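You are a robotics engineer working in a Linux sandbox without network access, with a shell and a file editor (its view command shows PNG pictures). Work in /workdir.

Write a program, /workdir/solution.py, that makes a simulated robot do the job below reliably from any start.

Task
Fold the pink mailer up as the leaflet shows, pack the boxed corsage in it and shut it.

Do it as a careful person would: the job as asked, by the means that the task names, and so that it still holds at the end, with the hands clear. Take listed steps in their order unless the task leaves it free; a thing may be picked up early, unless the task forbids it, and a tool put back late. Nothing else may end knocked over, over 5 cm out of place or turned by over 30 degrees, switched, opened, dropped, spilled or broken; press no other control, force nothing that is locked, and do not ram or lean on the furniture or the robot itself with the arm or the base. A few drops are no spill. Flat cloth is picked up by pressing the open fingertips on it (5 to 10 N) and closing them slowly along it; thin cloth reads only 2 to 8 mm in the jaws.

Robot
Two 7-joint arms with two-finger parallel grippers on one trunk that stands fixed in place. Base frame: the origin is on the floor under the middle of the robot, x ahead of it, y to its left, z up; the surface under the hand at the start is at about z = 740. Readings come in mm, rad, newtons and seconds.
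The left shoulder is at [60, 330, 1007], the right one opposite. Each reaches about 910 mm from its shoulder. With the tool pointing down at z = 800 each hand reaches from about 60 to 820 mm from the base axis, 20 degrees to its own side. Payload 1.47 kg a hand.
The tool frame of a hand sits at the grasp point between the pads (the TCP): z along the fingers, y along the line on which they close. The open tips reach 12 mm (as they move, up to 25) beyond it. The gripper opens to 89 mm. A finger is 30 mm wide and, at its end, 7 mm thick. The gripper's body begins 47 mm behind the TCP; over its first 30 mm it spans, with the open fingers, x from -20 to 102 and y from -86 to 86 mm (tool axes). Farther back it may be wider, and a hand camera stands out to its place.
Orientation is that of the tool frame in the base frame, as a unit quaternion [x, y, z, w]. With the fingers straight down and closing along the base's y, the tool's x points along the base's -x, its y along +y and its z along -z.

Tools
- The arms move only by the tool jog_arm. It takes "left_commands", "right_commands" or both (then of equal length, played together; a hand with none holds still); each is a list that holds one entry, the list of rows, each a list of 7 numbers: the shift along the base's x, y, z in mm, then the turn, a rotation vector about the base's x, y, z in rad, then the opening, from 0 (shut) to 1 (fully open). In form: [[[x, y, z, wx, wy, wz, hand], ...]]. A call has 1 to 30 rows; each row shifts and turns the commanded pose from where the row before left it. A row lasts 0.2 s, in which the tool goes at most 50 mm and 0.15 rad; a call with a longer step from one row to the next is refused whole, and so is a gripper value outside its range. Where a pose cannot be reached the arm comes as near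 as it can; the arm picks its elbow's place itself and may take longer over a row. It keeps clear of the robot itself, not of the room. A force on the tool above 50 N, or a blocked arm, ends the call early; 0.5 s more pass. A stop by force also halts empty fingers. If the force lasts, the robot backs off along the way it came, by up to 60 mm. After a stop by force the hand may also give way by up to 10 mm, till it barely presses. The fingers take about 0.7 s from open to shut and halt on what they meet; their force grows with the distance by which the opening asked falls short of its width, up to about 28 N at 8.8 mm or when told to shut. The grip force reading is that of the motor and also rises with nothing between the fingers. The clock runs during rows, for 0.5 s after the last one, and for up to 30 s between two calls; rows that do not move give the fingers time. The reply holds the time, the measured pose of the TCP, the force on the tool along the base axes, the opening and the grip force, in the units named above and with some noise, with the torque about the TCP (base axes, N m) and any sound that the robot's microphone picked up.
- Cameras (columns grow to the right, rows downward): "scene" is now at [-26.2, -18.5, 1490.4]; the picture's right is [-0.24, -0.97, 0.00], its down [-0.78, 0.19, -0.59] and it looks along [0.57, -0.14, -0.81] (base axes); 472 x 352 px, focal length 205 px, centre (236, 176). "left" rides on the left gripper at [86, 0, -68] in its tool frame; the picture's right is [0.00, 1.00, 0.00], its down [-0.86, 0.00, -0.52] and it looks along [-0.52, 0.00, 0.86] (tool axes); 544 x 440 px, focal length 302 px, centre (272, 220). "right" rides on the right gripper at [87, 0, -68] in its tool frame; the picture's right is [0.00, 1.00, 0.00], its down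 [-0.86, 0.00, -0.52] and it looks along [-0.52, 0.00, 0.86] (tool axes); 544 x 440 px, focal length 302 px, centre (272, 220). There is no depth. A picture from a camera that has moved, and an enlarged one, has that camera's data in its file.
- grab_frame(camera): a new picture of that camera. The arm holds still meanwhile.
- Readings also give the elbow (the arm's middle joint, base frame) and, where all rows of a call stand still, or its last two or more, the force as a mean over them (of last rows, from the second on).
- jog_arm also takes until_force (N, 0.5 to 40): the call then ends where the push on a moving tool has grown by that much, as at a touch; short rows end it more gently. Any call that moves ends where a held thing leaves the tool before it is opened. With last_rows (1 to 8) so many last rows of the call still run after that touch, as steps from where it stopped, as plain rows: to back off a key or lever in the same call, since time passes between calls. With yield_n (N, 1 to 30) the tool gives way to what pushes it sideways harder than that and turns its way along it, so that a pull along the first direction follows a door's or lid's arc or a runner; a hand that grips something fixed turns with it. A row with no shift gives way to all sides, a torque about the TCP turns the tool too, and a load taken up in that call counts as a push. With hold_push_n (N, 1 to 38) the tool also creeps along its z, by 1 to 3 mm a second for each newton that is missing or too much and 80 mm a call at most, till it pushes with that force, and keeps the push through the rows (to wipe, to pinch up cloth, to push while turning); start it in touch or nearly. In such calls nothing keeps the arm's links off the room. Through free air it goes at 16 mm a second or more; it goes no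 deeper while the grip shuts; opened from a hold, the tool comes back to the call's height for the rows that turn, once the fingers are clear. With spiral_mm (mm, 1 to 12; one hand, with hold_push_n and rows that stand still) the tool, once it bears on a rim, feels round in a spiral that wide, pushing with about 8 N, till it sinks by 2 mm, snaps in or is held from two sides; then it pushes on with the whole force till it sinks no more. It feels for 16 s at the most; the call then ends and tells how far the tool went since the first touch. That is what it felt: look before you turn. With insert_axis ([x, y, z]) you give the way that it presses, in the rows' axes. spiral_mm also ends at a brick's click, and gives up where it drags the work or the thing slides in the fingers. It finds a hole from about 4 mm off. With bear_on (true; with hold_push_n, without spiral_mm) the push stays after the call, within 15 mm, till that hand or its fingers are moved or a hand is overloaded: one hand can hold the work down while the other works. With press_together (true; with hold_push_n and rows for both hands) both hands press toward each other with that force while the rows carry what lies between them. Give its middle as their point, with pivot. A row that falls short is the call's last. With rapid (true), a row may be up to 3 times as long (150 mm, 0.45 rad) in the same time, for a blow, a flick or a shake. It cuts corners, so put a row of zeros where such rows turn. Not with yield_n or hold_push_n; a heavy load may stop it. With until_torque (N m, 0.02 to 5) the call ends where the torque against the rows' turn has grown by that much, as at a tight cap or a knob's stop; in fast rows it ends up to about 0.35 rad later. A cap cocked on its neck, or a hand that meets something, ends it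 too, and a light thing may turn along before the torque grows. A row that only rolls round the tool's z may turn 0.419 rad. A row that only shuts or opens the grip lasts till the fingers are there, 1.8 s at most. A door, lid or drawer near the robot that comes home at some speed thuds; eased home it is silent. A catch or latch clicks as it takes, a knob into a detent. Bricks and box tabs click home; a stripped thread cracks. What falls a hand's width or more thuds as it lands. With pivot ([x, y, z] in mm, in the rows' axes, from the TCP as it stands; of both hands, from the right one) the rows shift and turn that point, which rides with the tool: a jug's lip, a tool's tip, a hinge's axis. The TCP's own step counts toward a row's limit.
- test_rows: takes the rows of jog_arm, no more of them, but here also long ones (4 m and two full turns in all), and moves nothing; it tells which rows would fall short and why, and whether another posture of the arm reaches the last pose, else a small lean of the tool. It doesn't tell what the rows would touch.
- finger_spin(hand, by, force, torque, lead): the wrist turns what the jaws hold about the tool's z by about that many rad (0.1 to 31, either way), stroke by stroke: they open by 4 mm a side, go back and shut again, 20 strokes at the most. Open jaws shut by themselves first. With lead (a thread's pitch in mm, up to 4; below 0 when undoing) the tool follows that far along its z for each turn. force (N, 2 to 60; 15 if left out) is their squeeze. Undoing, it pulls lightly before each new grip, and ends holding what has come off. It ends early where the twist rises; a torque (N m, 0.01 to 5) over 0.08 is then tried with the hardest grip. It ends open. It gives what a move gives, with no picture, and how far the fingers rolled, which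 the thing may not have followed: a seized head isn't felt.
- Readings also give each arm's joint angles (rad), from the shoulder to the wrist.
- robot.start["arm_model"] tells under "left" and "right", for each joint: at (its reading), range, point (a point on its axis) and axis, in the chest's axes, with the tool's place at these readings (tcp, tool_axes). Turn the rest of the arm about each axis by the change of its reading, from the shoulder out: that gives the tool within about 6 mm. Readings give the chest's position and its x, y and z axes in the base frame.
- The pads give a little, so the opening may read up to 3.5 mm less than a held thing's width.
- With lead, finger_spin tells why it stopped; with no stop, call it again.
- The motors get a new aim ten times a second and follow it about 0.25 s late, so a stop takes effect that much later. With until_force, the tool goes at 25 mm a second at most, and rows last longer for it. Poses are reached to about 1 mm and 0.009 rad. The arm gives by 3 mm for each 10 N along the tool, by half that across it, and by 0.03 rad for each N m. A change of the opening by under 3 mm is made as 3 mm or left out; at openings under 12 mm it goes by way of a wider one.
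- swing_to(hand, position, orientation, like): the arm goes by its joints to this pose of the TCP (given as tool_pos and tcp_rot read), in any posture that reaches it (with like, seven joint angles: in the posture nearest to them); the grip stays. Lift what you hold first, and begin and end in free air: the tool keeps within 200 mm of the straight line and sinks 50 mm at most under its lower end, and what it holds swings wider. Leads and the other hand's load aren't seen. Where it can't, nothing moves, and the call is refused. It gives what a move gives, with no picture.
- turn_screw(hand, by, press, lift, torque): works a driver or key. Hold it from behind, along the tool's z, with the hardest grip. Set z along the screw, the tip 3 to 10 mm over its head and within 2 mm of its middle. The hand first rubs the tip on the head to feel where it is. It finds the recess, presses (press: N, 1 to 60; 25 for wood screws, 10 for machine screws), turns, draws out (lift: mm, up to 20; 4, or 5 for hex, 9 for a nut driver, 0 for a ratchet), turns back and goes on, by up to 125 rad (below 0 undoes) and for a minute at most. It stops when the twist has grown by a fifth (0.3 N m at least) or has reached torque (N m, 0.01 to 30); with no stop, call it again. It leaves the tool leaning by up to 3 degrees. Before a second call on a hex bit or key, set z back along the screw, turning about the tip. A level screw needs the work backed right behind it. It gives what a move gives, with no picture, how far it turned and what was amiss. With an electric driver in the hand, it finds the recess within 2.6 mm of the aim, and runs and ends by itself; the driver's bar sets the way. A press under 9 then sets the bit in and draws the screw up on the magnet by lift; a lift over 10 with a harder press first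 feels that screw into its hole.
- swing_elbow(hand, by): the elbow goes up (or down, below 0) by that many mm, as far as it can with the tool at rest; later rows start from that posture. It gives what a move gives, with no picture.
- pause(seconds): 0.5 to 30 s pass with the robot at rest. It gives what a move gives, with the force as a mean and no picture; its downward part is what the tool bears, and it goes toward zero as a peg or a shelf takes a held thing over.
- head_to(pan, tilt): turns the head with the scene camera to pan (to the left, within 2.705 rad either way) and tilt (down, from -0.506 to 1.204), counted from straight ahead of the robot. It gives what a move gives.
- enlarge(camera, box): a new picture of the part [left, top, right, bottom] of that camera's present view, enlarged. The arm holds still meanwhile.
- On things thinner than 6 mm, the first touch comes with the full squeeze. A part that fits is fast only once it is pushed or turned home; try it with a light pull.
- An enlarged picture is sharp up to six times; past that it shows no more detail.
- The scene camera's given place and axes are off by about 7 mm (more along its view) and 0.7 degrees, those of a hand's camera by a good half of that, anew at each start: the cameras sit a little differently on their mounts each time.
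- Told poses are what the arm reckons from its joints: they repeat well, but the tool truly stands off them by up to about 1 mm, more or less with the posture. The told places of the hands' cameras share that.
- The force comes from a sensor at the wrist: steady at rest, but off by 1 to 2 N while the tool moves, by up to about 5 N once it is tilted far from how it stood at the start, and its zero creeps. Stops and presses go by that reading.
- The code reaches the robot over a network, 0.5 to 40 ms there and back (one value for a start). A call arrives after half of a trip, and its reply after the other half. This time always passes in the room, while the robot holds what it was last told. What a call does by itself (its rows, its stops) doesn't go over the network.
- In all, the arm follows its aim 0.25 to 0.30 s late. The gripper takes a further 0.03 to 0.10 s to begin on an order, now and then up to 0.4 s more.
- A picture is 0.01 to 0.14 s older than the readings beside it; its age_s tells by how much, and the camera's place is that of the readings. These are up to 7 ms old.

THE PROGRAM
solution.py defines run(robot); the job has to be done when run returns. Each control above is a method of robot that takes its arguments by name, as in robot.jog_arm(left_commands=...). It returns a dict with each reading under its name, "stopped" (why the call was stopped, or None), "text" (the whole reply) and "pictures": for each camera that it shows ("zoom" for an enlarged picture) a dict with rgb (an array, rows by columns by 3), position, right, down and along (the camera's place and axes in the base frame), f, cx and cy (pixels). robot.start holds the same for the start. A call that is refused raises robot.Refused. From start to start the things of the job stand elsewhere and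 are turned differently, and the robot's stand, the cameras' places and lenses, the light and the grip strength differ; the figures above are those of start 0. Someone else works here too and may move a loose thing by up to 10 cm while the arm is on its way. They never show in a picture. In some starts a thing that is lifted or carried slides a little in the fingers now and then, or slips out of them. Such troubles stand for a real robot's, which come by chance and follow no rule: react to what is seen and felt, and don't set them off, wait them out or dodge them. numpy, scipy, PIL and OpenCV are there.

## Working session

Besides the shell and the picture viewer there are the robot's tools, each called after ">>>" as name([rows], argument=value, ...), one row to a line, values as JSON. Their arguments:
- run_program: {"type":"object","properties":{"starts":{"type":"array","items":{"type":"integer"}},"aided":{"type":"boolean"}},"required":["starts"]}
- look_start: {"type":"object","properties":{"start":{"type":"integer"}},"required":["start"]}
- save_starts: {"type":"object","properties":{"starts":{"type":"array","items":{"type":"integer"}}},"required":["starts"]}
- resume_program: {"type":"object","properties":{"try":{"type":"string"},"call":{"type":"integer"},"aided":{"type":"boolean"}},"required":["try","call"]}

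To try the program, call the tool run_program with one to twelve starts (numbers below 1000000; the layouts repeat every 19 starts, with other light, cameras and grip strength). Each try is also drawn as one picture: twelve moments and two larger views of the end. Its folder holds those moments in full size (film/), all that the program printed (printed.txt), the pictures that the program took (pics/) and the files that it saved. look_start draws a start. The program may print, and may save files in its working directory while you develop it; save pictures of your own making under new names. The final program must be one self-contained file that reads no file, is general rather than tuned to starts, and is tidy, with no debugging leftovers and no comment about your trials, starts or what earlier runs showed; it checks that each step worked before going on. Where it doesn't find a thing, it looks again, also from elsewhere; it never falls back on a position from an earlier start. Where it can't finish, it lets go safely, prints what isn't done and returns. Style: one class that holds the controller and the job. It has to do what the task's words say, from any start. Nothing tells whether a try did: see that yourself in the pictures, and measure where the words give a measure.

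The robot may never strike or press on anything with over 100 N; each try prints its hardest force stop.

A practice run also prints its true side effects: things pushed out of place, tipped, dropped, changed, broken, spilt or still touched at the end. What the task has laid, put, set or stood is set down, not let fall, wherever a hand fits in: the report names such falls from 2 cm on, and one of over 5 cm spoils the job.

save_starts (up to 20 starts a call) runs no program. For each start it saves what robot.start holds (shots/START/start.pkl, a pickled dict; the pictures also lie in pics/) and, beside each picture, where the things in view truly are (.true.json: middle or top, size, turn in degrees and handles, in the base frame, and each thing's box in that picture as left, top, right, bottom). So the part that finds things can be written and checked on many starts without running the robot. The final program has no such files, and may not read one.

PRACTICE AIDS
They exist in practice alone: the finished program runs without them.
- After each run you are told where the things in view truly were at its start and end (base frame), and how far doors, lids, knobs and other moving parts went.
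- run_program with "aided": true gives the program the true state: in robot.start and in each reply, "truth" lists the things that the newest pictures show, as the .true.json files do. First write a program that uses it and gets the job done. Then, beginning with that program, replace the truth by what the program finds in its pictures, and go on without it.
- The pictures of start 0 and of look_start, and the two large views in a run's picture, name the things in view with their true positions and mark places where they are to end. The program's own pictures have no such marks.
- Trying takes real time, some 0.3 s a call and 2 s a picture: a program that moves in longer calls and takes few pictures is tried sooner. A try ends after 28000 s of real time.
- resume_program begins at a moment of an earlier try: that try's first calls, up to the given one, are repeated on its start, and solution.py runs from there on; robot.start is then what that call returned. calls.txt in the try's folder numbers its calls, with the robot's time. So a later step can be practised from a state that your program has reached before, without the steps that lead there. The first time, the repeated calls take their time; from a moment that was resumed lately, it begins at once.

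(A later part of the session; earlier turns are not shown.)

View /workdir/pics/z.png

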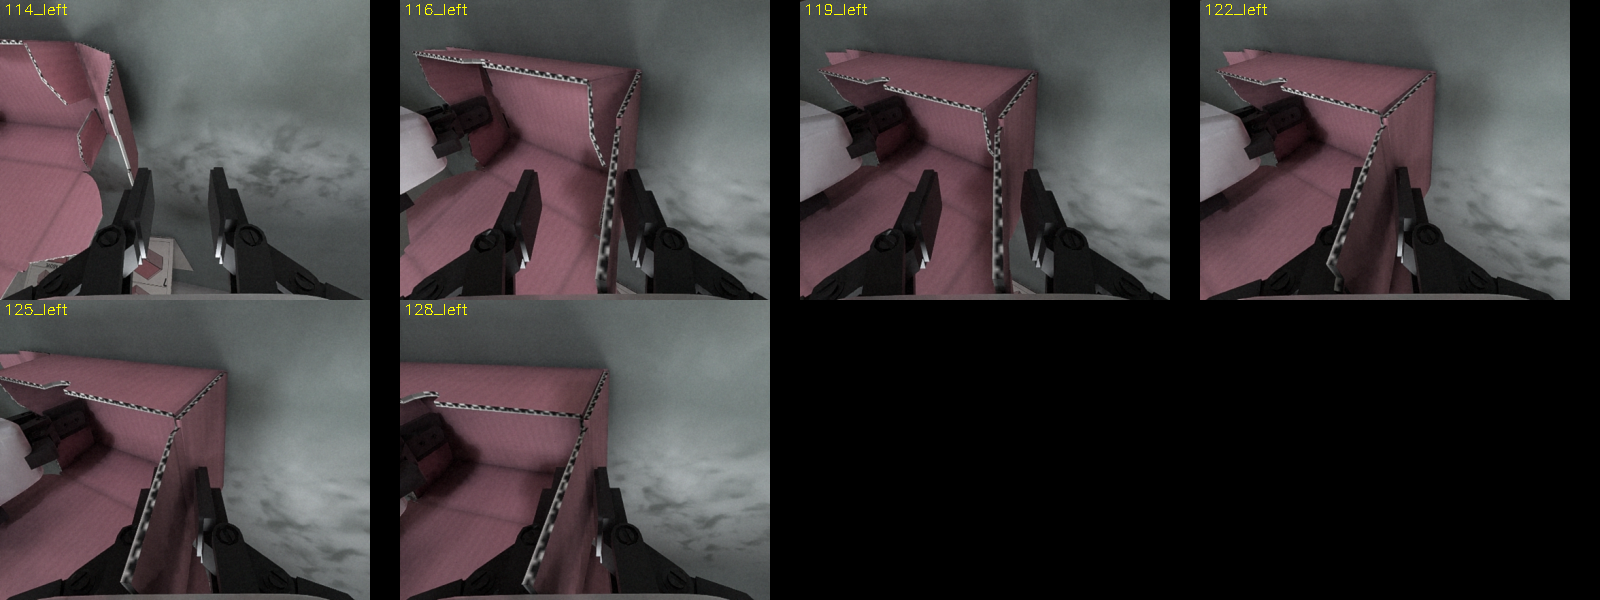

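```bash
cd /workdir; ls
```

```text
__pycache__
all_scene.png
base.py
core.py
dev.py
e1.py
e2.py
e3.py
e4.py
geo.py
k2.py
k3.py
k4.py
kin.py
mk.sh
mk2.sh
mont.py
pics
poses.pkl
rect.py
room.py
runs
shots
solution.py
start0
t1.py
t2.py
t3.py
v.sh
```

```bash
cd /workdir; cat core.py
```

```text
import numpy as np
import cv2
from scipy.spatial.transform import Rotation

LEFT, RIGHT = 1, -1
NAME = {LEFT: 'left', RIGHT: 'right'}
DOWN = np.diag([-1.0, 1.0, -1.0])
FULL = 89.0
ELBOW_ROOM = {LEFT: 560.0, RIGHT: 325.0}

CARD = 3.0
HALF_U, HALF_V = 56.5, 93.2
WALL = 59.0
EAR_V = 89.9


def vec(*x):
    return np.array(x, float)


def rot(axis, degrees):
    return Rotation.from_euler(axis, degrees, degrees=True).as_matrix()


def cos(degrees):
    return np.cos(np.radians(degrees))


def sin(degrees):
    return np.sin(np.radians(degrees))


def polar(degrees, radius, height=1.5):
    return radius * cos(degrees), height + radius * sin(degrees)


def hand(side, lean=0.0, yaw=0.0, pitch=0.0, swing=0.0):
    """Tool axes in the mailer's frame: fingers down, turned by yaw, then the wrist leant out to
    its own side, pitched toward the robot and swung round the vertical toward the robot."""
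    return rot('z', side * swing) @ rot('y', -pitch) @ rot('x', -side * lean) @ rot('z', side * yaw) @ DOWN


def reach(width):
    """How far the fingertips stand beyond the TCP at this opening."""
    return np.sqrt(55.0 ** 2 - (width / 2 - 9) ** 2) - 30


class Trouble(Exception):
    """A step that could not be finished."""


class MailerJob:
    def __init__(self, robot):
        self.robot = robot
        self.reading = robot.start
        self.aim, self.width, self.strain = {}, {}, {}
        for side in NAME:
            self.aim[side] = self.measured(side)
            self.width[side] = float(self.reading[NAME[side] + '_opening'])
        self.origin, self.axes = vec(0, 0, 740), np.eye(3)

    # ------------------------------------------------------------------ motion

    def call(self, tool, **arguments):
        reply = getattr(self.robot, tool)(**arguments)
        if 'left_tool_pos' in reply:
            self.reading = reply
        return reply

    def measured(self, side):
        name = NAME[side]
        return vec(*self.reading[name + '_tool_pos']), Rotation.from_quat(self.reading[name + '_tcp_rot']).as_matrix()

    def force(self, side):
        return self.axes.T @ vec(*self.reading[NAME[side] + '_contact_force'])

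    def world(self, point):
        return self.origin + np.asarray(point, float) @ self.axes.T

    def local(self, point):
        return (np.asarray(point, float) - self.origin) @ self.axes

    def tip(self, side):
        position, axes = self.measured(side)
        return self.local(position + axes[:, 2] * reach(self.reading[NAME[side] + '_opening']))

    def at(self, point, axes, width=0.0, toward=None):
        """The way point that puts the middle between the fingertips on a point of the mailer's frame,
        or, with toward, the inner edge of the fingertip that lies in that direction."""
        offset = vec(0, 0, reach(width))
        if toward is not None:
            offset[1] = width / 2 * np.sign(axes[:, 1] @ toward)
        return self.world(point - axes @ offset), self.axes @ axes, width

    @staticmethod
    def rows(start, way, step, turn):
        (position, axes), rows = start, []
        for goal, goal_axes, width in way:
            shift = goal - position
            spin = Rotation.from_matrix(goal_axes @ axes.T).as_rotvec()
            count = max(1, int(np.ceil(max(np.linalg.norm(shift) / step, np.linalg.norm(spin) / turn))))
            rows += [[*map(float, shift / count), *map(float, spin / count), float(np.clip(width / FULL, 0, 1))]] * count
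            position, axes = goal, goal_axes
        return rows

    def move(self, ways, step=45.0, turn=0.145, **options):
        """Plays lists of way points (position, axes, opening), one list for each hand that moves."""
        rows = {side: self.rows(self.aim[side], way, step, turn) for side, way in ways.items()}
        count = max(map(len, rows.values()))
        for side, way in ways.items():
            rows[side] += [[0.0] * 6 + rows[side][-1][6:]] * (count - len(rows[side]))
            self.aim[side], self.width[side] = way[-1][:2], way[-1][2]
        for first in range(0, count, 30):
            commands = {NAME[side] + '_commands': [part[first:first + 30]] for side, part in rows.items()}
            stopped = self.call('jog_arm', **commands, **options)['stopped']
            if stopped:
                break
        for side in ways:
            if stopped or options or np.linalg.norm(self.measured(side)[0] - self.aim[side][0]) > 8 + np.linalg.norm(self.force(side)):
                self.settle(side)
        return stopped

    def go(self, side, *way, **options):
        return self.move({side: list(way)}, **options)

    def here(self, side, shift=(0, 0, 0), width=None):
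        position, axes = self.aim[side]
        return position + self.axes @ vec(*shift), axes, self.width[side] if width is None else width

    def settle(self, side):
        self.aim[side] = self.measured(side)

    def wait(self, seconds):
        self.call('pause', seconds=seconds)

    # ------------------------------------------------------------------ arm postures

    def chain(self, side, joints):
        """Tool position, tool axes, joint places and joint axes for many postures at once."""
        model = self.robot.start['arm_model'][NAME[side]]
        points = np.array(model['point']) + self.robot.start['chest position']
        turn, shift = np.broadcast_to(np.eye(3), (len(joints), 3, 3)), np.zeros((len(joints), 3))
        places, axes = [], []
        for point, axis, angle in zip(points, np.array(model['axis']), (joints - model['at']).T):
            places.append(turn @ point + shift)
            axes.append(turn @ axis)
            turn = turn @ Rotation.from_rotvec(np.outer(angle, axis)).as_matrix()
            shift = places[-1] - turn @ point
        tool = turn @ (np.array(model['tcp']) + self.robot.start['chest position']) + shift
        return tool, turn @ np.array(model['tool_axes']).T, np.stack(places, 1), np.stack(axes, 1)

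    def approach(self, side, joints, position, axes, elbow_y=None):
        """One least-motion step of many postures toward a tool pose; also gives the error and the joint places."""
        tool, tool_axes, places, joint_axes = self.chain(side, joints)
        jacobian = np.concatenate([np.cross(joint_axes, tool[:, None] - places) / 1000, joint_axes], 2)
        error = np.hstack([(position - tool) / 1000, Rotation.from_matrix(axes @ tool_axes.transpose(0, 2, 1)).as_rotvec()])
        if elbow_y is not None:
            lever = np.cross(joint_axes, places[:, 3:4] - places)[:, :, 1:2] / 1000
            lever[:, 3:] = 0
            jacobian = np.concatenate([jacobian, lever], 2)
            error = np.hstack([error, (elbow_y - places[:, 3, 1])[:, None] / 1000])
        square = jacobian.transpose(0, 2, 1) @ jacobian + 1e-4 * np.eye(error.shape[1])
        step = (jacobian @ np.linalg.solve(square, error[:, :, None]))[:, :, 0]
        step /= np.maximum(1, np.abs(step).max(1, keepdims=True) / 0.4)
        return joints + step, np.linalg.norm(error, axis=1), places

    def strain_of(self, side, joints, start, way):
        """How near each posture comes to a joint's end, a stretched wrist or the room beside the shoulder along a way."""
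        limits = np.array(self.robot.start['arm_model'][NAME[side]]['range'])
        (position, axes), worst = start, np.zeros(len(joints))
        for row in self.rows(start, way, 45.0, 0.145):
            position, axes = position + row[:3], Rotation.from_rotvec(row[3:6]).as_matrix() @ axes
            joints, _, places = self.approach(side, joints, position, axes)
            room = np.degrees(np.minimum(joints - limits[:, 0], limits[:, 1] - joints))
            room[:, 3] = np.minimum(room[:, 3] + 8, np.degrees(joints[:, 3]) - 20)
            outside = side * places[:, 3:5, 1] - ELBOW_ROOM[side]
            worst = np.maximum.reduce([worst, (25 - room.min(1)) / 12, (22 - np.degrees(abs(joints[:, 5]))) / 18,
                                       (outside.max(1) + 25) / 25, (230 - side * places[:, 3, 1]) / 150])
        return worst

    def enter(self, side, way):
        """Goes to the first point of a way through free air, in a posture that can follow the rest."""
        now = vec(*self.reading[NAME[side] + '_joint angles'])
        staying = self.strain_of(side, now[None], self.aim[side], way)[0]
        if staying > 0.9:
            elbows = np.repeat(side * np.linspace(170, ELBOW_ROOM[side] - 25, 6), 3)
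            joints = np.tile(np.radians([[35, -5, 0, 130, q5, q6, 0] for q5, q6 in ((-30, 55), (80, 50), (-90, -50))]), (6, 1))
            for _ in range(30):
                joints, error, _ = self.approach(side, joints, *way[0][:2], elbows)
            joints = (joints + np.pi) % (2 * np.pi) - np.pi
            strain = self.strain_of(side, joints, way[0][:2], way) + 10 * (error > 0.005)
            cost = np.maximum(strain, 0.3) + 0.03 * np.abs(joints - now).sum(1) + 0.8 * (joints[:, 5] < 0)
            for part in np.linspace(0.15, 0.85, 5):
                tool, _, places, _ = self.chain(side, now + (joints - now) * part)
                astray = np.linalg.norm(tool - (1 - part) * self.aim[side][0] - part * way[0][0], axis=1)
                cost += np.maximum(astray - 70, 0) / 400 + np.maximum(side * places[:, 3, 1] - ELBOW_ROOM[side] - 15, 0) / 100
            best = np.argmin(cost)
            self.note(f'plan {NAME[side]} stay {staying:.2f} best {strain[best]:.2f} {np.degrees(joints[best]).round()}')
            if strain[best] < staying - 0.1:
                self.call('swing_to', hand=NAME[side], position=way[0][0].tolist(), like=joints[best].tolist(),
                          orientation=Rotation.from_matrix(way[0][1]).as_quat().tolist())
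                self.settle(side)
        self.go(side, way[0])

    # ------------------------------------------------------------------ holding

    def hold(self, side, u, v, push=20.0, lean=35.0, pull=0.0):
        """Bears on the card with the shut fingers while the other hand works."""
        axes = hand(side, lean)

        def over(height, out=0.0):
            return self.at(vec(u, v + side * out, CARD + 7 * sin(lean) + height), axes)

        self.enter(side, [over(130, 50), over(60, 5), over(1)])
        self.look(side)
        self.go(side, over(60, 5), over(12), over(1))
        self.bear(side, push, vec(-0.12 * push - pull, side * 0.04 * push, 0))
        self.note('hold', side)

    def bear(self, side, push, shift, sink=0.0):
        """Presses down and stays so; shift makes up for the way in which the arm gives sideways."""
        press = dict(hold_push_n=push, bear_on=True, insert_axis=[0, 0, -1])
        idle = self.force(side)
        parts = ((0, 0.3), (0.1, 0.6), (0.3, 0.9), (0.6, 1), (0.9, 1), (1, 1), (1, 1), (1, 1)) + ((1, 1),) * int(sink / 3)
        self.go(side, *[self.here(side, shift * across - vec(0, 0, sink * down)) for across, down in parts], **press)
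        ease = (self.force(side) - idle) * vec(0.55, 0.55, 0)
        self.note('pressed', side)
        if np.linalg.norm(ease) > 2:
            self.go(side, *[self.here(side, ease * part) for part in (0.5, 1, 1)], **press)
            shift = shift + ease
        self.strain[side] = shift - vec(0, 0, 0.38 * push)

    def ease(self, side):
        """Takes the push off a hand that bears down."""
        position, axes = self.measured(side)
        self.aim[side] = position + self.axes @ self.strain.pop(side), axes
        self.go(side, *[(point, axes, self.width[side]) for point in
                        ((position + self.aim[side][0]) / 2, position, position + vec(0, 0, 12))])
        self.settle(side)

    def let_up(self, side):
        self.ease(side)
        self.go(side, self.here(side, (0, 0, 55)), self.here(side, (-20, side * 90, 130)))

    def drag(self, x, y):
        """Slides the flat blank to a place and squares it, with a finger of each hand on it."""
        spots = {side: vec(0, side * 180, CARD) for side in NAME}

        def over(side, height, origin=None, axes=None):
            origin, axes = (self.origin, self.axes) if origin is None else (origin, axes)
            tool = hand(side, yaw=80)
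            return origin + axes @ spots[side] + vec(0, 0, height + reach(0)), tool, 0.0

        goal = vec(x, y, self.origin[2])
        angle = np.degrees(np.arctan2(self.axes[1, 0], self.axes[0, 0]))
        count = int(max(abs(angle) / 5, np.linalg.norm(goal - self.origin) / 20)) + 1
        ways = {side: [over(side, -2.5, self.origin + (goal - self.origin) * part, rot('z', angle * (1 - part)))
                       for part in np.linspace(0, 1, count + 1)] for side in NAME}
        for side in NAME:
            self.enter(side, [over(side, 200), *ways[side]])
        self.move({side: [over(side, 40), over(side, 8), over(side, 2), ways[side][0]] for side in NAME})
        self.note('drag down', LEFT, RIGHT)
        self.move({side: ways[side] + ways[side][-1:] for side in NAME})
        self.note('dragged', LEFT, RIGHT)
        self.move({side: [self.here(side, (0, 0, 8)), self.here(side, (0, 0, 200))] for side in NAME})
        self.origin, self.axes = goal, np.eye(3)

    # ------------------------------------------------------------------ folding

    def flick(self, side, edge, outward, yaw, lead, path, then, width=FULL):
        """Raises a flap that lies flat: a pad presses on its edge and takes it up by friction.
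        The path gives the edge's way as shifts from where it lies; then is the way that the hand takes next."""
        outward = vec(*outward, 0)
        axes = Rotation.from_rotvec(1.05 * CARD / width * np.cross([0, 0, 1], outward)).as_matrix() @ hand(side, yaw=yaw)

        def pad(out, shift=(0, 0, 0)):
            return self.at(vec(*edge, 0) + outward * out + shift, axes, width, outward)

        self.enter(side, [pad(7, (0, 0, 130)), pad(7), *then])
        self.look(side)
        self.go(side, pad(7, (0, 0, 12)), pad(7, (0, 0, 4)))
        self.go(side, pad(7, (0, 0, -4)), step=1, until_force=2)
        floor = vec(0, 0, self.measured(side)[0][2] - pad(7)[0][2])
        dip = vec(0, 0, -0.8 - 0.3 * lead * outward[0] * (outward[0] > 0))
        way = [pad(-lead * part, floor + dip * part) for part in (0, 0.5, 1, 1)]
        way += [pad(-lead, floor + dip + vec(0, 0, 1.5))] + [pad(-lead, floor + shift) for shift in path]
        self.go(side, *way)
        self.note(f'flicked {floor[2]:.1f}', side)
        self.go(side, pad(15, path[-1]), pad(15, path[-1] * vec(0, 0, 1)))
        self.note('released')

    def front_wall(self):
        front, v = vec(-1, 0, 0), -35.0

        def pad(angle, radius):
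            axes = hand(RIGHT, yaw=90, pitch=np.interp(angle, (40, 90), (15, 3)), lean=np.interp(angle, (70, 120), (0, 24)))
            point = vec(-HALF_U - radius * cos(angle) - 1.5 * sin(angle), np.interp(angle, (30, 90), (v, -55)),
                        1.5 + radius * sin(angle) - 1.5 * cos(angle) + 15 * abs(axes[2, 0]))
            return self.at(point, axes, FULL, front)

        def sweep():
            return [pad(angle, np.interp(angle, (5, 45), (54, 46))) for angle in range(5, 146, 10)]

        path = [vec(58 * (1 - cos(angle)) - ease, 0, 58 * sin(angle)) for angle, ease in ((6, 0), (18, 0), (32, 1), (46, 2), (58, 3))]
        self.flick(RIGHT, (-HALF_U - WALL, v), front[:2], 90, 10.5, path, sweep())
        self.go(RIGHT, pad(4, 68), *sweep())
        self.note('front over', RIGHT)
        self.wait(7)
        self.go(RIGHT, *sweep()[-2:5:-1], pad(70, 130))
        self.look(RIGHT)
        self.note('front done')

    def back_wall(self):
        back = vec(1, 0, 0)

        def pad(angle, radius):
            axes = hand(RIGHT, yaw=95, pitch=np.interp(angle, (30, 70), (-10, 0)))
            return self.at(vec(HALF_U + radius * cos(angle), -108, radius * sin(angle)), axes, FULL, back)

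        def sweep():
            return [pad(angle, np.interp(angle, (2, 20, 60), (156, 147, 136))) for angle in (2, 5, 10, *range(20, 61, 10), 72)]

        path = [vec(-156 * (1 - cos(angle)), 0, 156 * sin(angle)) for angle in (2, 7, 15, 24, 33, 42)]
        self.flick(RIGHT, (211.0, -107.3), (0.97, -0.242), 104, 6.0, path, sweep())
        self.go(RIGHT, pad(2, 168), *sweep())
        self.note('back up', RIGHT)
        self.wait(2)
        self.go(RIGHT, pad(55, 138), pad(40, 150), pad(30, 200), pad(45, 270))
        self.look(RIGHT)
        self.note('back free')

    def back_over(self):
        def pad(angle, out=0.0, up=0.0):
            inward = max(angle, 90)
            point = vec(HALF_U + 221 * cos(angle) - 20 * cos(inward) + out, np.interp(angle, (30, 90), (-45, -10)),
                        221 * sin(angle) - 20 * sin(inward) + up)
            return self.at(point, hand(RIGHT, np.interp(angle, (30, 100), (14, 0)), 90), FULL, vec(1, 0, 0))

        way = [pad(angle) for angle in range(30, 151, 10)]
        self.enter(RIGHT, [pad(27, 5, 80), pad(27, 10), *way])
        self.look(RIGHT)
        self.go(RIGHT, pad(27, 12, 40), pad(27, 10), *way)
        self.note('back over', RIGHT)
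        self.wait(7)
        self.go(RIGHT, *way[-2:3:-1], pad(70, 0, 65), self.at(vec(20, -200, 240), hand(RIGHT, 15, 80), 0))
        self.look(RIGHT)
        self.note('back done')

    def jaws(self, side, z, width, out=0.0):
        """The hand over the middle of a side wall."""
        return self.at(vec(0, side * (EAR_V + out), z), hand(side, lean=-1, pitch=8), width)

    def straddle(self, side):
        """Holds the blank down with a finger on either side of two folded ears."""
        self.enter(side, [self.jaws(side, 150, 56, 30), self.jaws(side, 80, 56, 5), self.jaws(side, 6, 56, 5)])
        self.look(side)
        self.go(side, self.jaws(side, 80, 56, 5), self.jaws(side, 16, 56, 5), self.jaws(side, 6, 56, 5))
        self.bear(side, 25, vec(-2, side * 5, 0))

    def pinch_ears(self, side):
        self.ease(side)
        self.go(side, self.jaws(side, 22, 56, 4), self.jaws(side, 22, 20, 2), *[self.jaws(side, 22, 0)] * 2)
        self.note('gripped', side)

    def ears(self, side, goal=158):
        """Sweeps both ears of one side round with the shut fingers."""
        def sweep(end):
            axes = hand(side, lean=50, swing=12 if end > 0 else -14 + 4 * side)
            hinge = vec(end * 58.0, side * EAR_V, 16)
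            corners = np.array([[x, y, 0] for x in (-15, 15) for y in (-7, 7)]) @ axes.T

            def tip(angle, radius=None, gap=0.0, rise=0.0):
                along = vec(-end * sin(angle), side * cos(angle), 0)
                push = vec(-end * cos(angle), -side * sin(angle), 0)
                radius = radius or 39 - 10 * sin(2 * angle)
                return self.at(hinge + along * radius - push * (1.5 + gap + max(corners @ push)) + vec(0, 0, rise), axes)

            fold = [tip(0, 85, 20, 35), tip(0, 36, 20)] + [tip(angle) for angle in (*range(0, goal - 5, 15), goal, goal, goal)]
            return fold, [tip(angle) for angle in (140, 120, 100, 80, 60)] + [tip(20, 100, 0, 35)]

        def entry():
            return self.at(vec(0, side * 180, 130), hand(side, lean=40))

        self.enter(side, [entry(), *sum(sweep(-1) + sweep(1), [])])
        self.look(side)
        for end in (-1, 1):
            fold, leave = sweep(end)
            self.go(side, *fold)
            self.note('ear over', side)
            self.go(side, *leave)
        self.go(side, entry())
        self.look(side)
        self.note('ears done')

    def finger(self, side, x, z, lean, width, which):
        """Puts the outer (1) or inner (-1) fingertip x outside a side wall's crease and z above the table."""
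        return self.at(vec(-8, side * (HALF_V + x), z + 2), hand(side, lean, pitch=12), width, vec(0, side * which, 0))

    def raising(self, side):
        way = [self.finger(side, *polar(angle, radius), 10, 45, 1) for angle, radius in
               ((2, 134), (2, 123), (3, 116), (8, 112), (18, 108), (31, 104), (45, 100), (60, 98), (75, 96), (90, 94))]
        return way + [self.finger(side, *polar(angle, 38, 60.7), 12, 45, 1) for angle in (110, 130, 145)]

    def rolling(self, side):
        points = [polar(35, 115), *[polar(angle, 90) for angle in (42, 55, 70, 85, 95)]]
        points += [polar(angle, 34, 60.7) for angle in (120, 135, 150, 165, 180)]
        way = [self.finger(side, x + 7, z, 12, 34, -1) for x, z in points]
        return way + [self.finger(side, x, z, lean, 34, 1) for x, z, lean in ((4, 48, 8), (2.5, 38, 3), (2, 28, 0))]

    def side_up(self, side):
        path = [vec(0, -side * 60 * (1 - cos(angle)), 60 * sin(angle)) for angle in (6, 18, 34, 50, 66)]
        way = self.raising(side)
        self.flick(side, (-24, side * 216.5), (0, side), 0, 6.5, path, way + self.rolling(side), 64)
        self.go(side, self.here(side, (0, side * 8, 0), 45), *way)
        self.note('side up', side)
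        self.go(side, *way[-2:6:-1], self.finger(side, 90, 115, 12, 45, 1), self.finger(side, 115, 125, 12, 34, -1))
        self.note('side free')

    def side_over(self, side, first):
        self.look(side)
        way = self.rolling(side)
        self.go(side, *way[:10])
        self.note('rolled', side)
        if first:
            self.bear(-side, 28, vec(-2, -side * 6, 0), 14)
        way = way[10:]
        self.go(side, way[0])
        self.note('rolled', side)
        self.go(side, *way[1:])
        self.note('down', side)
        self.go(side, *[self.finger(side, 2, z, 0, width, 1) for z, width in ((25, 27), (25, 27), (22, 20), (22, 20), (20, 14), (20, 14))])
        self.note('closing', side)
        self.go(side, *[self.at(vec(-8, side * EAR_V, 17), hand(side, pitch=12), 0)] * 4)
        self.note('pinched', side)
```

```bash
cd /workdir; cat dev.py; cat t3.py; cat mk2.sh; cat v.sh
```

```text
import builtins, json, time
np.set_printoptions(precision=1, suppress=True, linewidth=200)
_log = open('log.txt', 'w')
def log(*a): builtins.print(*a, file=_log, flush=True)

MODEL = {'left': {'at': [0.60214, -0.52936, -0.29199, 2.2403, -0.14818, 1.41249, -2.77246], 'range': [[-3.05433, 3.05433], [-2.02458, 2.05949], [-3.05433, 3.05433], [-0.05236, 3.15905], [-3.05433, 3.05433], [-1.65806, 3.10669], [-3.05433, 3.05433]], 'point': [[60.0, 330.0, 0.0], [60.0, 330.0, 0.0], [-61.9, 413.8, 252.9], [-17.6, 401.7, 278.3], [312.9, 285.1, 300.4], [312.9, 285.1, 300.4], [383.9, 257.5, 203.5]], 'axis': [[0.0, 0.0, -1.0], [0.5665, 0.8241, 0.0], [0.4161, -0.286, -0.8632], [0.3377, 0.93, -0.1454], [-0.9203, 0.3586, 0.1565], [0.3632, 0.9317, 0.0005], [-0.0013, 0.0, 1.0]], 'slides': [False, False, False, False, False, False, False], 'tcp': [384.1, 257.5, 53.7], 'tool_axes': [[-1.0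, 0.0025, -0.0013], [0.0025, 1.0, 0.0], [0.0013, 0.0, -1.0]]}, 'right': {'at': [0.74037, -0.13317, -0.23021, 2.01568, -0.03229, 1.25507, -2.61887], 'range': [[-3.05433, 3.05433], [-2.02458, 2.05949], [-3.05433, 3.05433], [-0.05236, 3.15905], [-3.05433, 3.05433], [-1.65806, 3.10669], [-3.05433, 3.05433]], 'point': [[60.0, -330.0, 0.0], [60.0, -330.0, 0.0], [31.3, -356.3, 290.4], [76.7, -330.9, 297.2], [381.0, -158.7, 264.7], [381.0, -158.7, 264.7], [447.0, -120.8, 167.8]], 'axis': [[0.0, 0.0, 1.0], [-0.6746, 0.7382, 0.0], [-0.0981, -0.0896, 0.9911], [-0.4899, 0.8713, 0.0303], [0.8241, 0.4741, -0.3098], [-0.4988, 0.8667, -0.0003], [0.0008, 0.0001, -1.0]], 'slides': [False, False, False, False, False, False, False], 'tcp': [447.1, -120.8, 18.0], 'tool_axes': [[-1.0, 0.0006, -0.0008], [0.0006, 1.0, 0.0001], [0.0008, 0.0001, -1.0]]}}
class Dev(MailerJob):
    def __init__(s, robot, n=0):
        s.n = n; s.truth = {}; s.fresh = set(); s.t0 = time.time()
        s.take(robot.start)
        robot.start.setdefault('arm_model', MODEL); robot.start.setdefault('chest position', [0, 0, 1007])
        MailerJob.__init__(s, robot)
        s.true_pose()
    def take(s, r):
        if r.get('truth'): s.fresh = set()
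        for t in r.get('truth') or []: s.truth[t['name']] = t; s.fresh.add(t['name'])
    def call(s, tool, **kw):
        s.n += 1
        r = MailerJob.call(s, tool, **kw); s.take(r)
        if r.get('stopped') and 'as much as was asked' not in r['stopped']:
            log('STOP', s.n, r['stopped'][:120])
            if 'blocked' in r['stopped'] or 'limit' in r['stopped']: s.arms(); raise Trouble('stop')
        return r
    def move(s, ways, **kw):
        st = MailerJob.move(s, ways, **kw)
        for h in ways:
            p, R = s.measured(h); e = p - ways[h][-1][0]; er = Rotation.from_matrix(R @ ways[h][-1][1].T).magnitude()
            if (np.linalg.norm(e) > 5 or er > 0.05) and not kw:
                log('OFF', s.n, NAME[h], s.axes.T @ e, round(er, 3), s.force(h), s.reading['text'][:150] if np.linalg.norm(e) > 25 else '')
                if np.linalg.norm(e) > 25: s.arms(); raise Trouble('short')
        return st
    def true_fit(s):
        M = {'pink mailer': ('centre', (0, 0)), 'pink mailer front wall': ('pivot', (-56.5, 0)), 'pink mailer back wall': ('pivot', (56.5, 0)),
             'pink mailer left outer wall': ('pivot', (0, 93.2)), 'pink mailer right outer wall': ('pivot', (0, -93.2))}
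        P = [(q, s.truth[n][k][:2]) for n, (k, q) in M.items() if n in s.fresh]
        if len(P) < 3: return None
        a, b = np.array([p[0] for p in P], float), np.array([p[1] for p in P], float)
        H = (a - a.mean(0)).T @ (b - b.mean(0)); ang = np.degrees(np.arctan2(H[0, 1] - H[1, 0], H[0, 0] + H[1, 1]))
        R = rot('z', ang); return vec(*(b.mean(0) - R[:2, :2] @ a.mean(0)), 740), ang
    def true_pose(s):
        f = s.true_fit()
        if f: s.origin, s.axes = f[0], rot('z', f[1])
    def angles(s):
        return {(''.join(w[0] for w in n.split()[2:]) if n != 'pink mailer lid' else 'lid'): round(t['now']) for n, t in s.truth.items() if 'now' in t and n in s.fresh}
    def note(s, tag, *hs):
        f = s.true_fit(); m = s.truth.get('pink mailer', {})
        box = f"d{s.local(f[0])[:2]} {f[1] - np.degrees(np.arctan2(s.axes[1, 0], s.axes[0, 0])):.1f}" if f else '?'
        if m.get('tilt'): box += f" TILT{m['tilt']}"
        log(f"[{s.n} {s.reading['clock']:.0f}s] {tag}", *[f"{NAME[h][0]}{s.tip(h)} F{s.force(h)} w{s.reading[NAME[h] + '_opening']:.0f}" for h in hs],
            ' '.join(f'{k}={v}' for k, v in sorted(s.angles().items()) if abs(v) > 1), '|', box, s.reading.get('sound') or '')
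    def look(s, side):
        s.pic(NAME[side]); s.record(NAME[side]); s.true_pose()
    def record(s, cam):
        f = s.true_fit()
        with open('looks.jsonl', 'a') as o:
            o.write(json.dumps({'n': s.n, 'cam': cam, 'pose': f and [*f[0][:2], f[1]], 'angles': {n[12:]: t['now'] for n, t in s.truth.items() if 'now' in t and n in s.fresh},
                                'corsage': s.truth.get('boxed corsage') if 'boxed corsage' in s.fresh else None,
                                'hands': {NAME[h]: [s.reading[NAME[h] + k] for k in ('_tool_pos', '_tcp_rot', '_opening')] for h in NAME}}) + '\n')
    def need(s, key, lo, hi=200):
        a = s.angles().get(key)
        if a is not None and not lo <= a <= hi: raise Trouble(f'{key}={a}')
    def pic(s, c): return s.call('grab_frame', camera=c)['pictures'][c]
    def zoom(s, p=(0, 0, 30), half=55):
        if not hasattr(s, 'sc'): s.sc = s.robot.start['pictures']['scene'] if 'scene' in (s.robot.start.get('pictures') or {}) else s.pic('scene')
        c = s.sc; d = s.world(p) - c['position']; z = d @ c['along']; x = c['cx'] + c['f'] * (d @ c['right']) / z; y = c['cy'] + c['f'] * (d @ c['down']) / z
        return s.call('enlarge', camera='scene', box=[int(x - half), int(y - half * .75), int(x + half), int(y + half * .75)])
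    def arms(s):
        for h in NAME: log('   ', NAME[h], 'elbow', vec(*s.reading[NAME[h] + '_elbow']), 'q', np.degrees(s.reading[NAME[h] + '_joint angles']).round())

def run(robot):
    j = Dev(robot, START)
    try: main(j)
    except Trouble as e: log('TROUBLE', e); j.note('end', LEFT, RIGHT)
START=84
def main(j):
    j.width[RIGHT]=0; j.width[LEFT]=34
    j.pic('left'); j.true_pose(); j.note('start',LEFT,RIGHT)
    s=LEFT
    def O(x,z,lean,w): return j.finger(s,x,z,lean,w,1)
    def Q(x,z,lean,w): return j.finger(s,x,z,lean,w,-1)
    j.go(s,O(130,110,35,70),O(105,80,35,70),O(75,30,35,70),*[O(*polar(a,r),35,w) for a,r,w in ((25,56,70),(40,52,65),(55,50,60),(70,50,55),(86,50,50))]); j.note('upright',s); j.pic('left')
    j.bear(-s,22,vec(-2,-s*5,0),14); j.pic('left'); j.true_pose()
    j.go(s,O(1,49,35,42),O(1,53,35,30),O(1,57,35,22),O(1,60,35,16),O(1,60,35,16)); j.note('near',s); j.pic('left')
    for x,z,lean,w in ((-13,64,35,17),(-14.5,58,30,17),(-14,52,22,16),(-12.5,46,14,15),(-12,39,7,15),(-12,30,0,15)):
        j.go(s,*[Q(x,z,lean,w)]*2); j.note(f'die {z}',s)
        if z in (58,46): j.pic('left')
    j.ease(RIGHT)
    j.go(s,*[j.at(vec(-8,s*EAR_V,28),hand(s,pitch=12),0)]*4); j.note('pinched',s)
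    P=dict(insert_axis=[0,0,-1],bear_on=True)
    j.go(s,*[j.here(s,(-3,3,0))]*5,hold_push_n=30,**P); j.note('push 30',s)
    j.pic('left')
    j.strain[s]=vec(-3,3,-11); j.ease(s); j.go(s,j.here(s,width=30),j.here(s,width=30)); j.note('opened',LEFT); j.pic('left')
#!/bin/bash
cat core.py dev.py "$@" > solution.py; python3 -m py_compile solution.py
#!/bin/bash
# v.sh [n pictures] [cols] [width] : log + montage of newest run
d=$(ls -d runs/* | tail -1); cat $d/log.txt 2>/dev/null
n=${1:-3}; [ $n -gt 0 ] && python3 mont.py -c ${2:-3} -w ${3:-472} $(ls $d/pics/*.png | grep -v /000_ | tail -$n)
true
```

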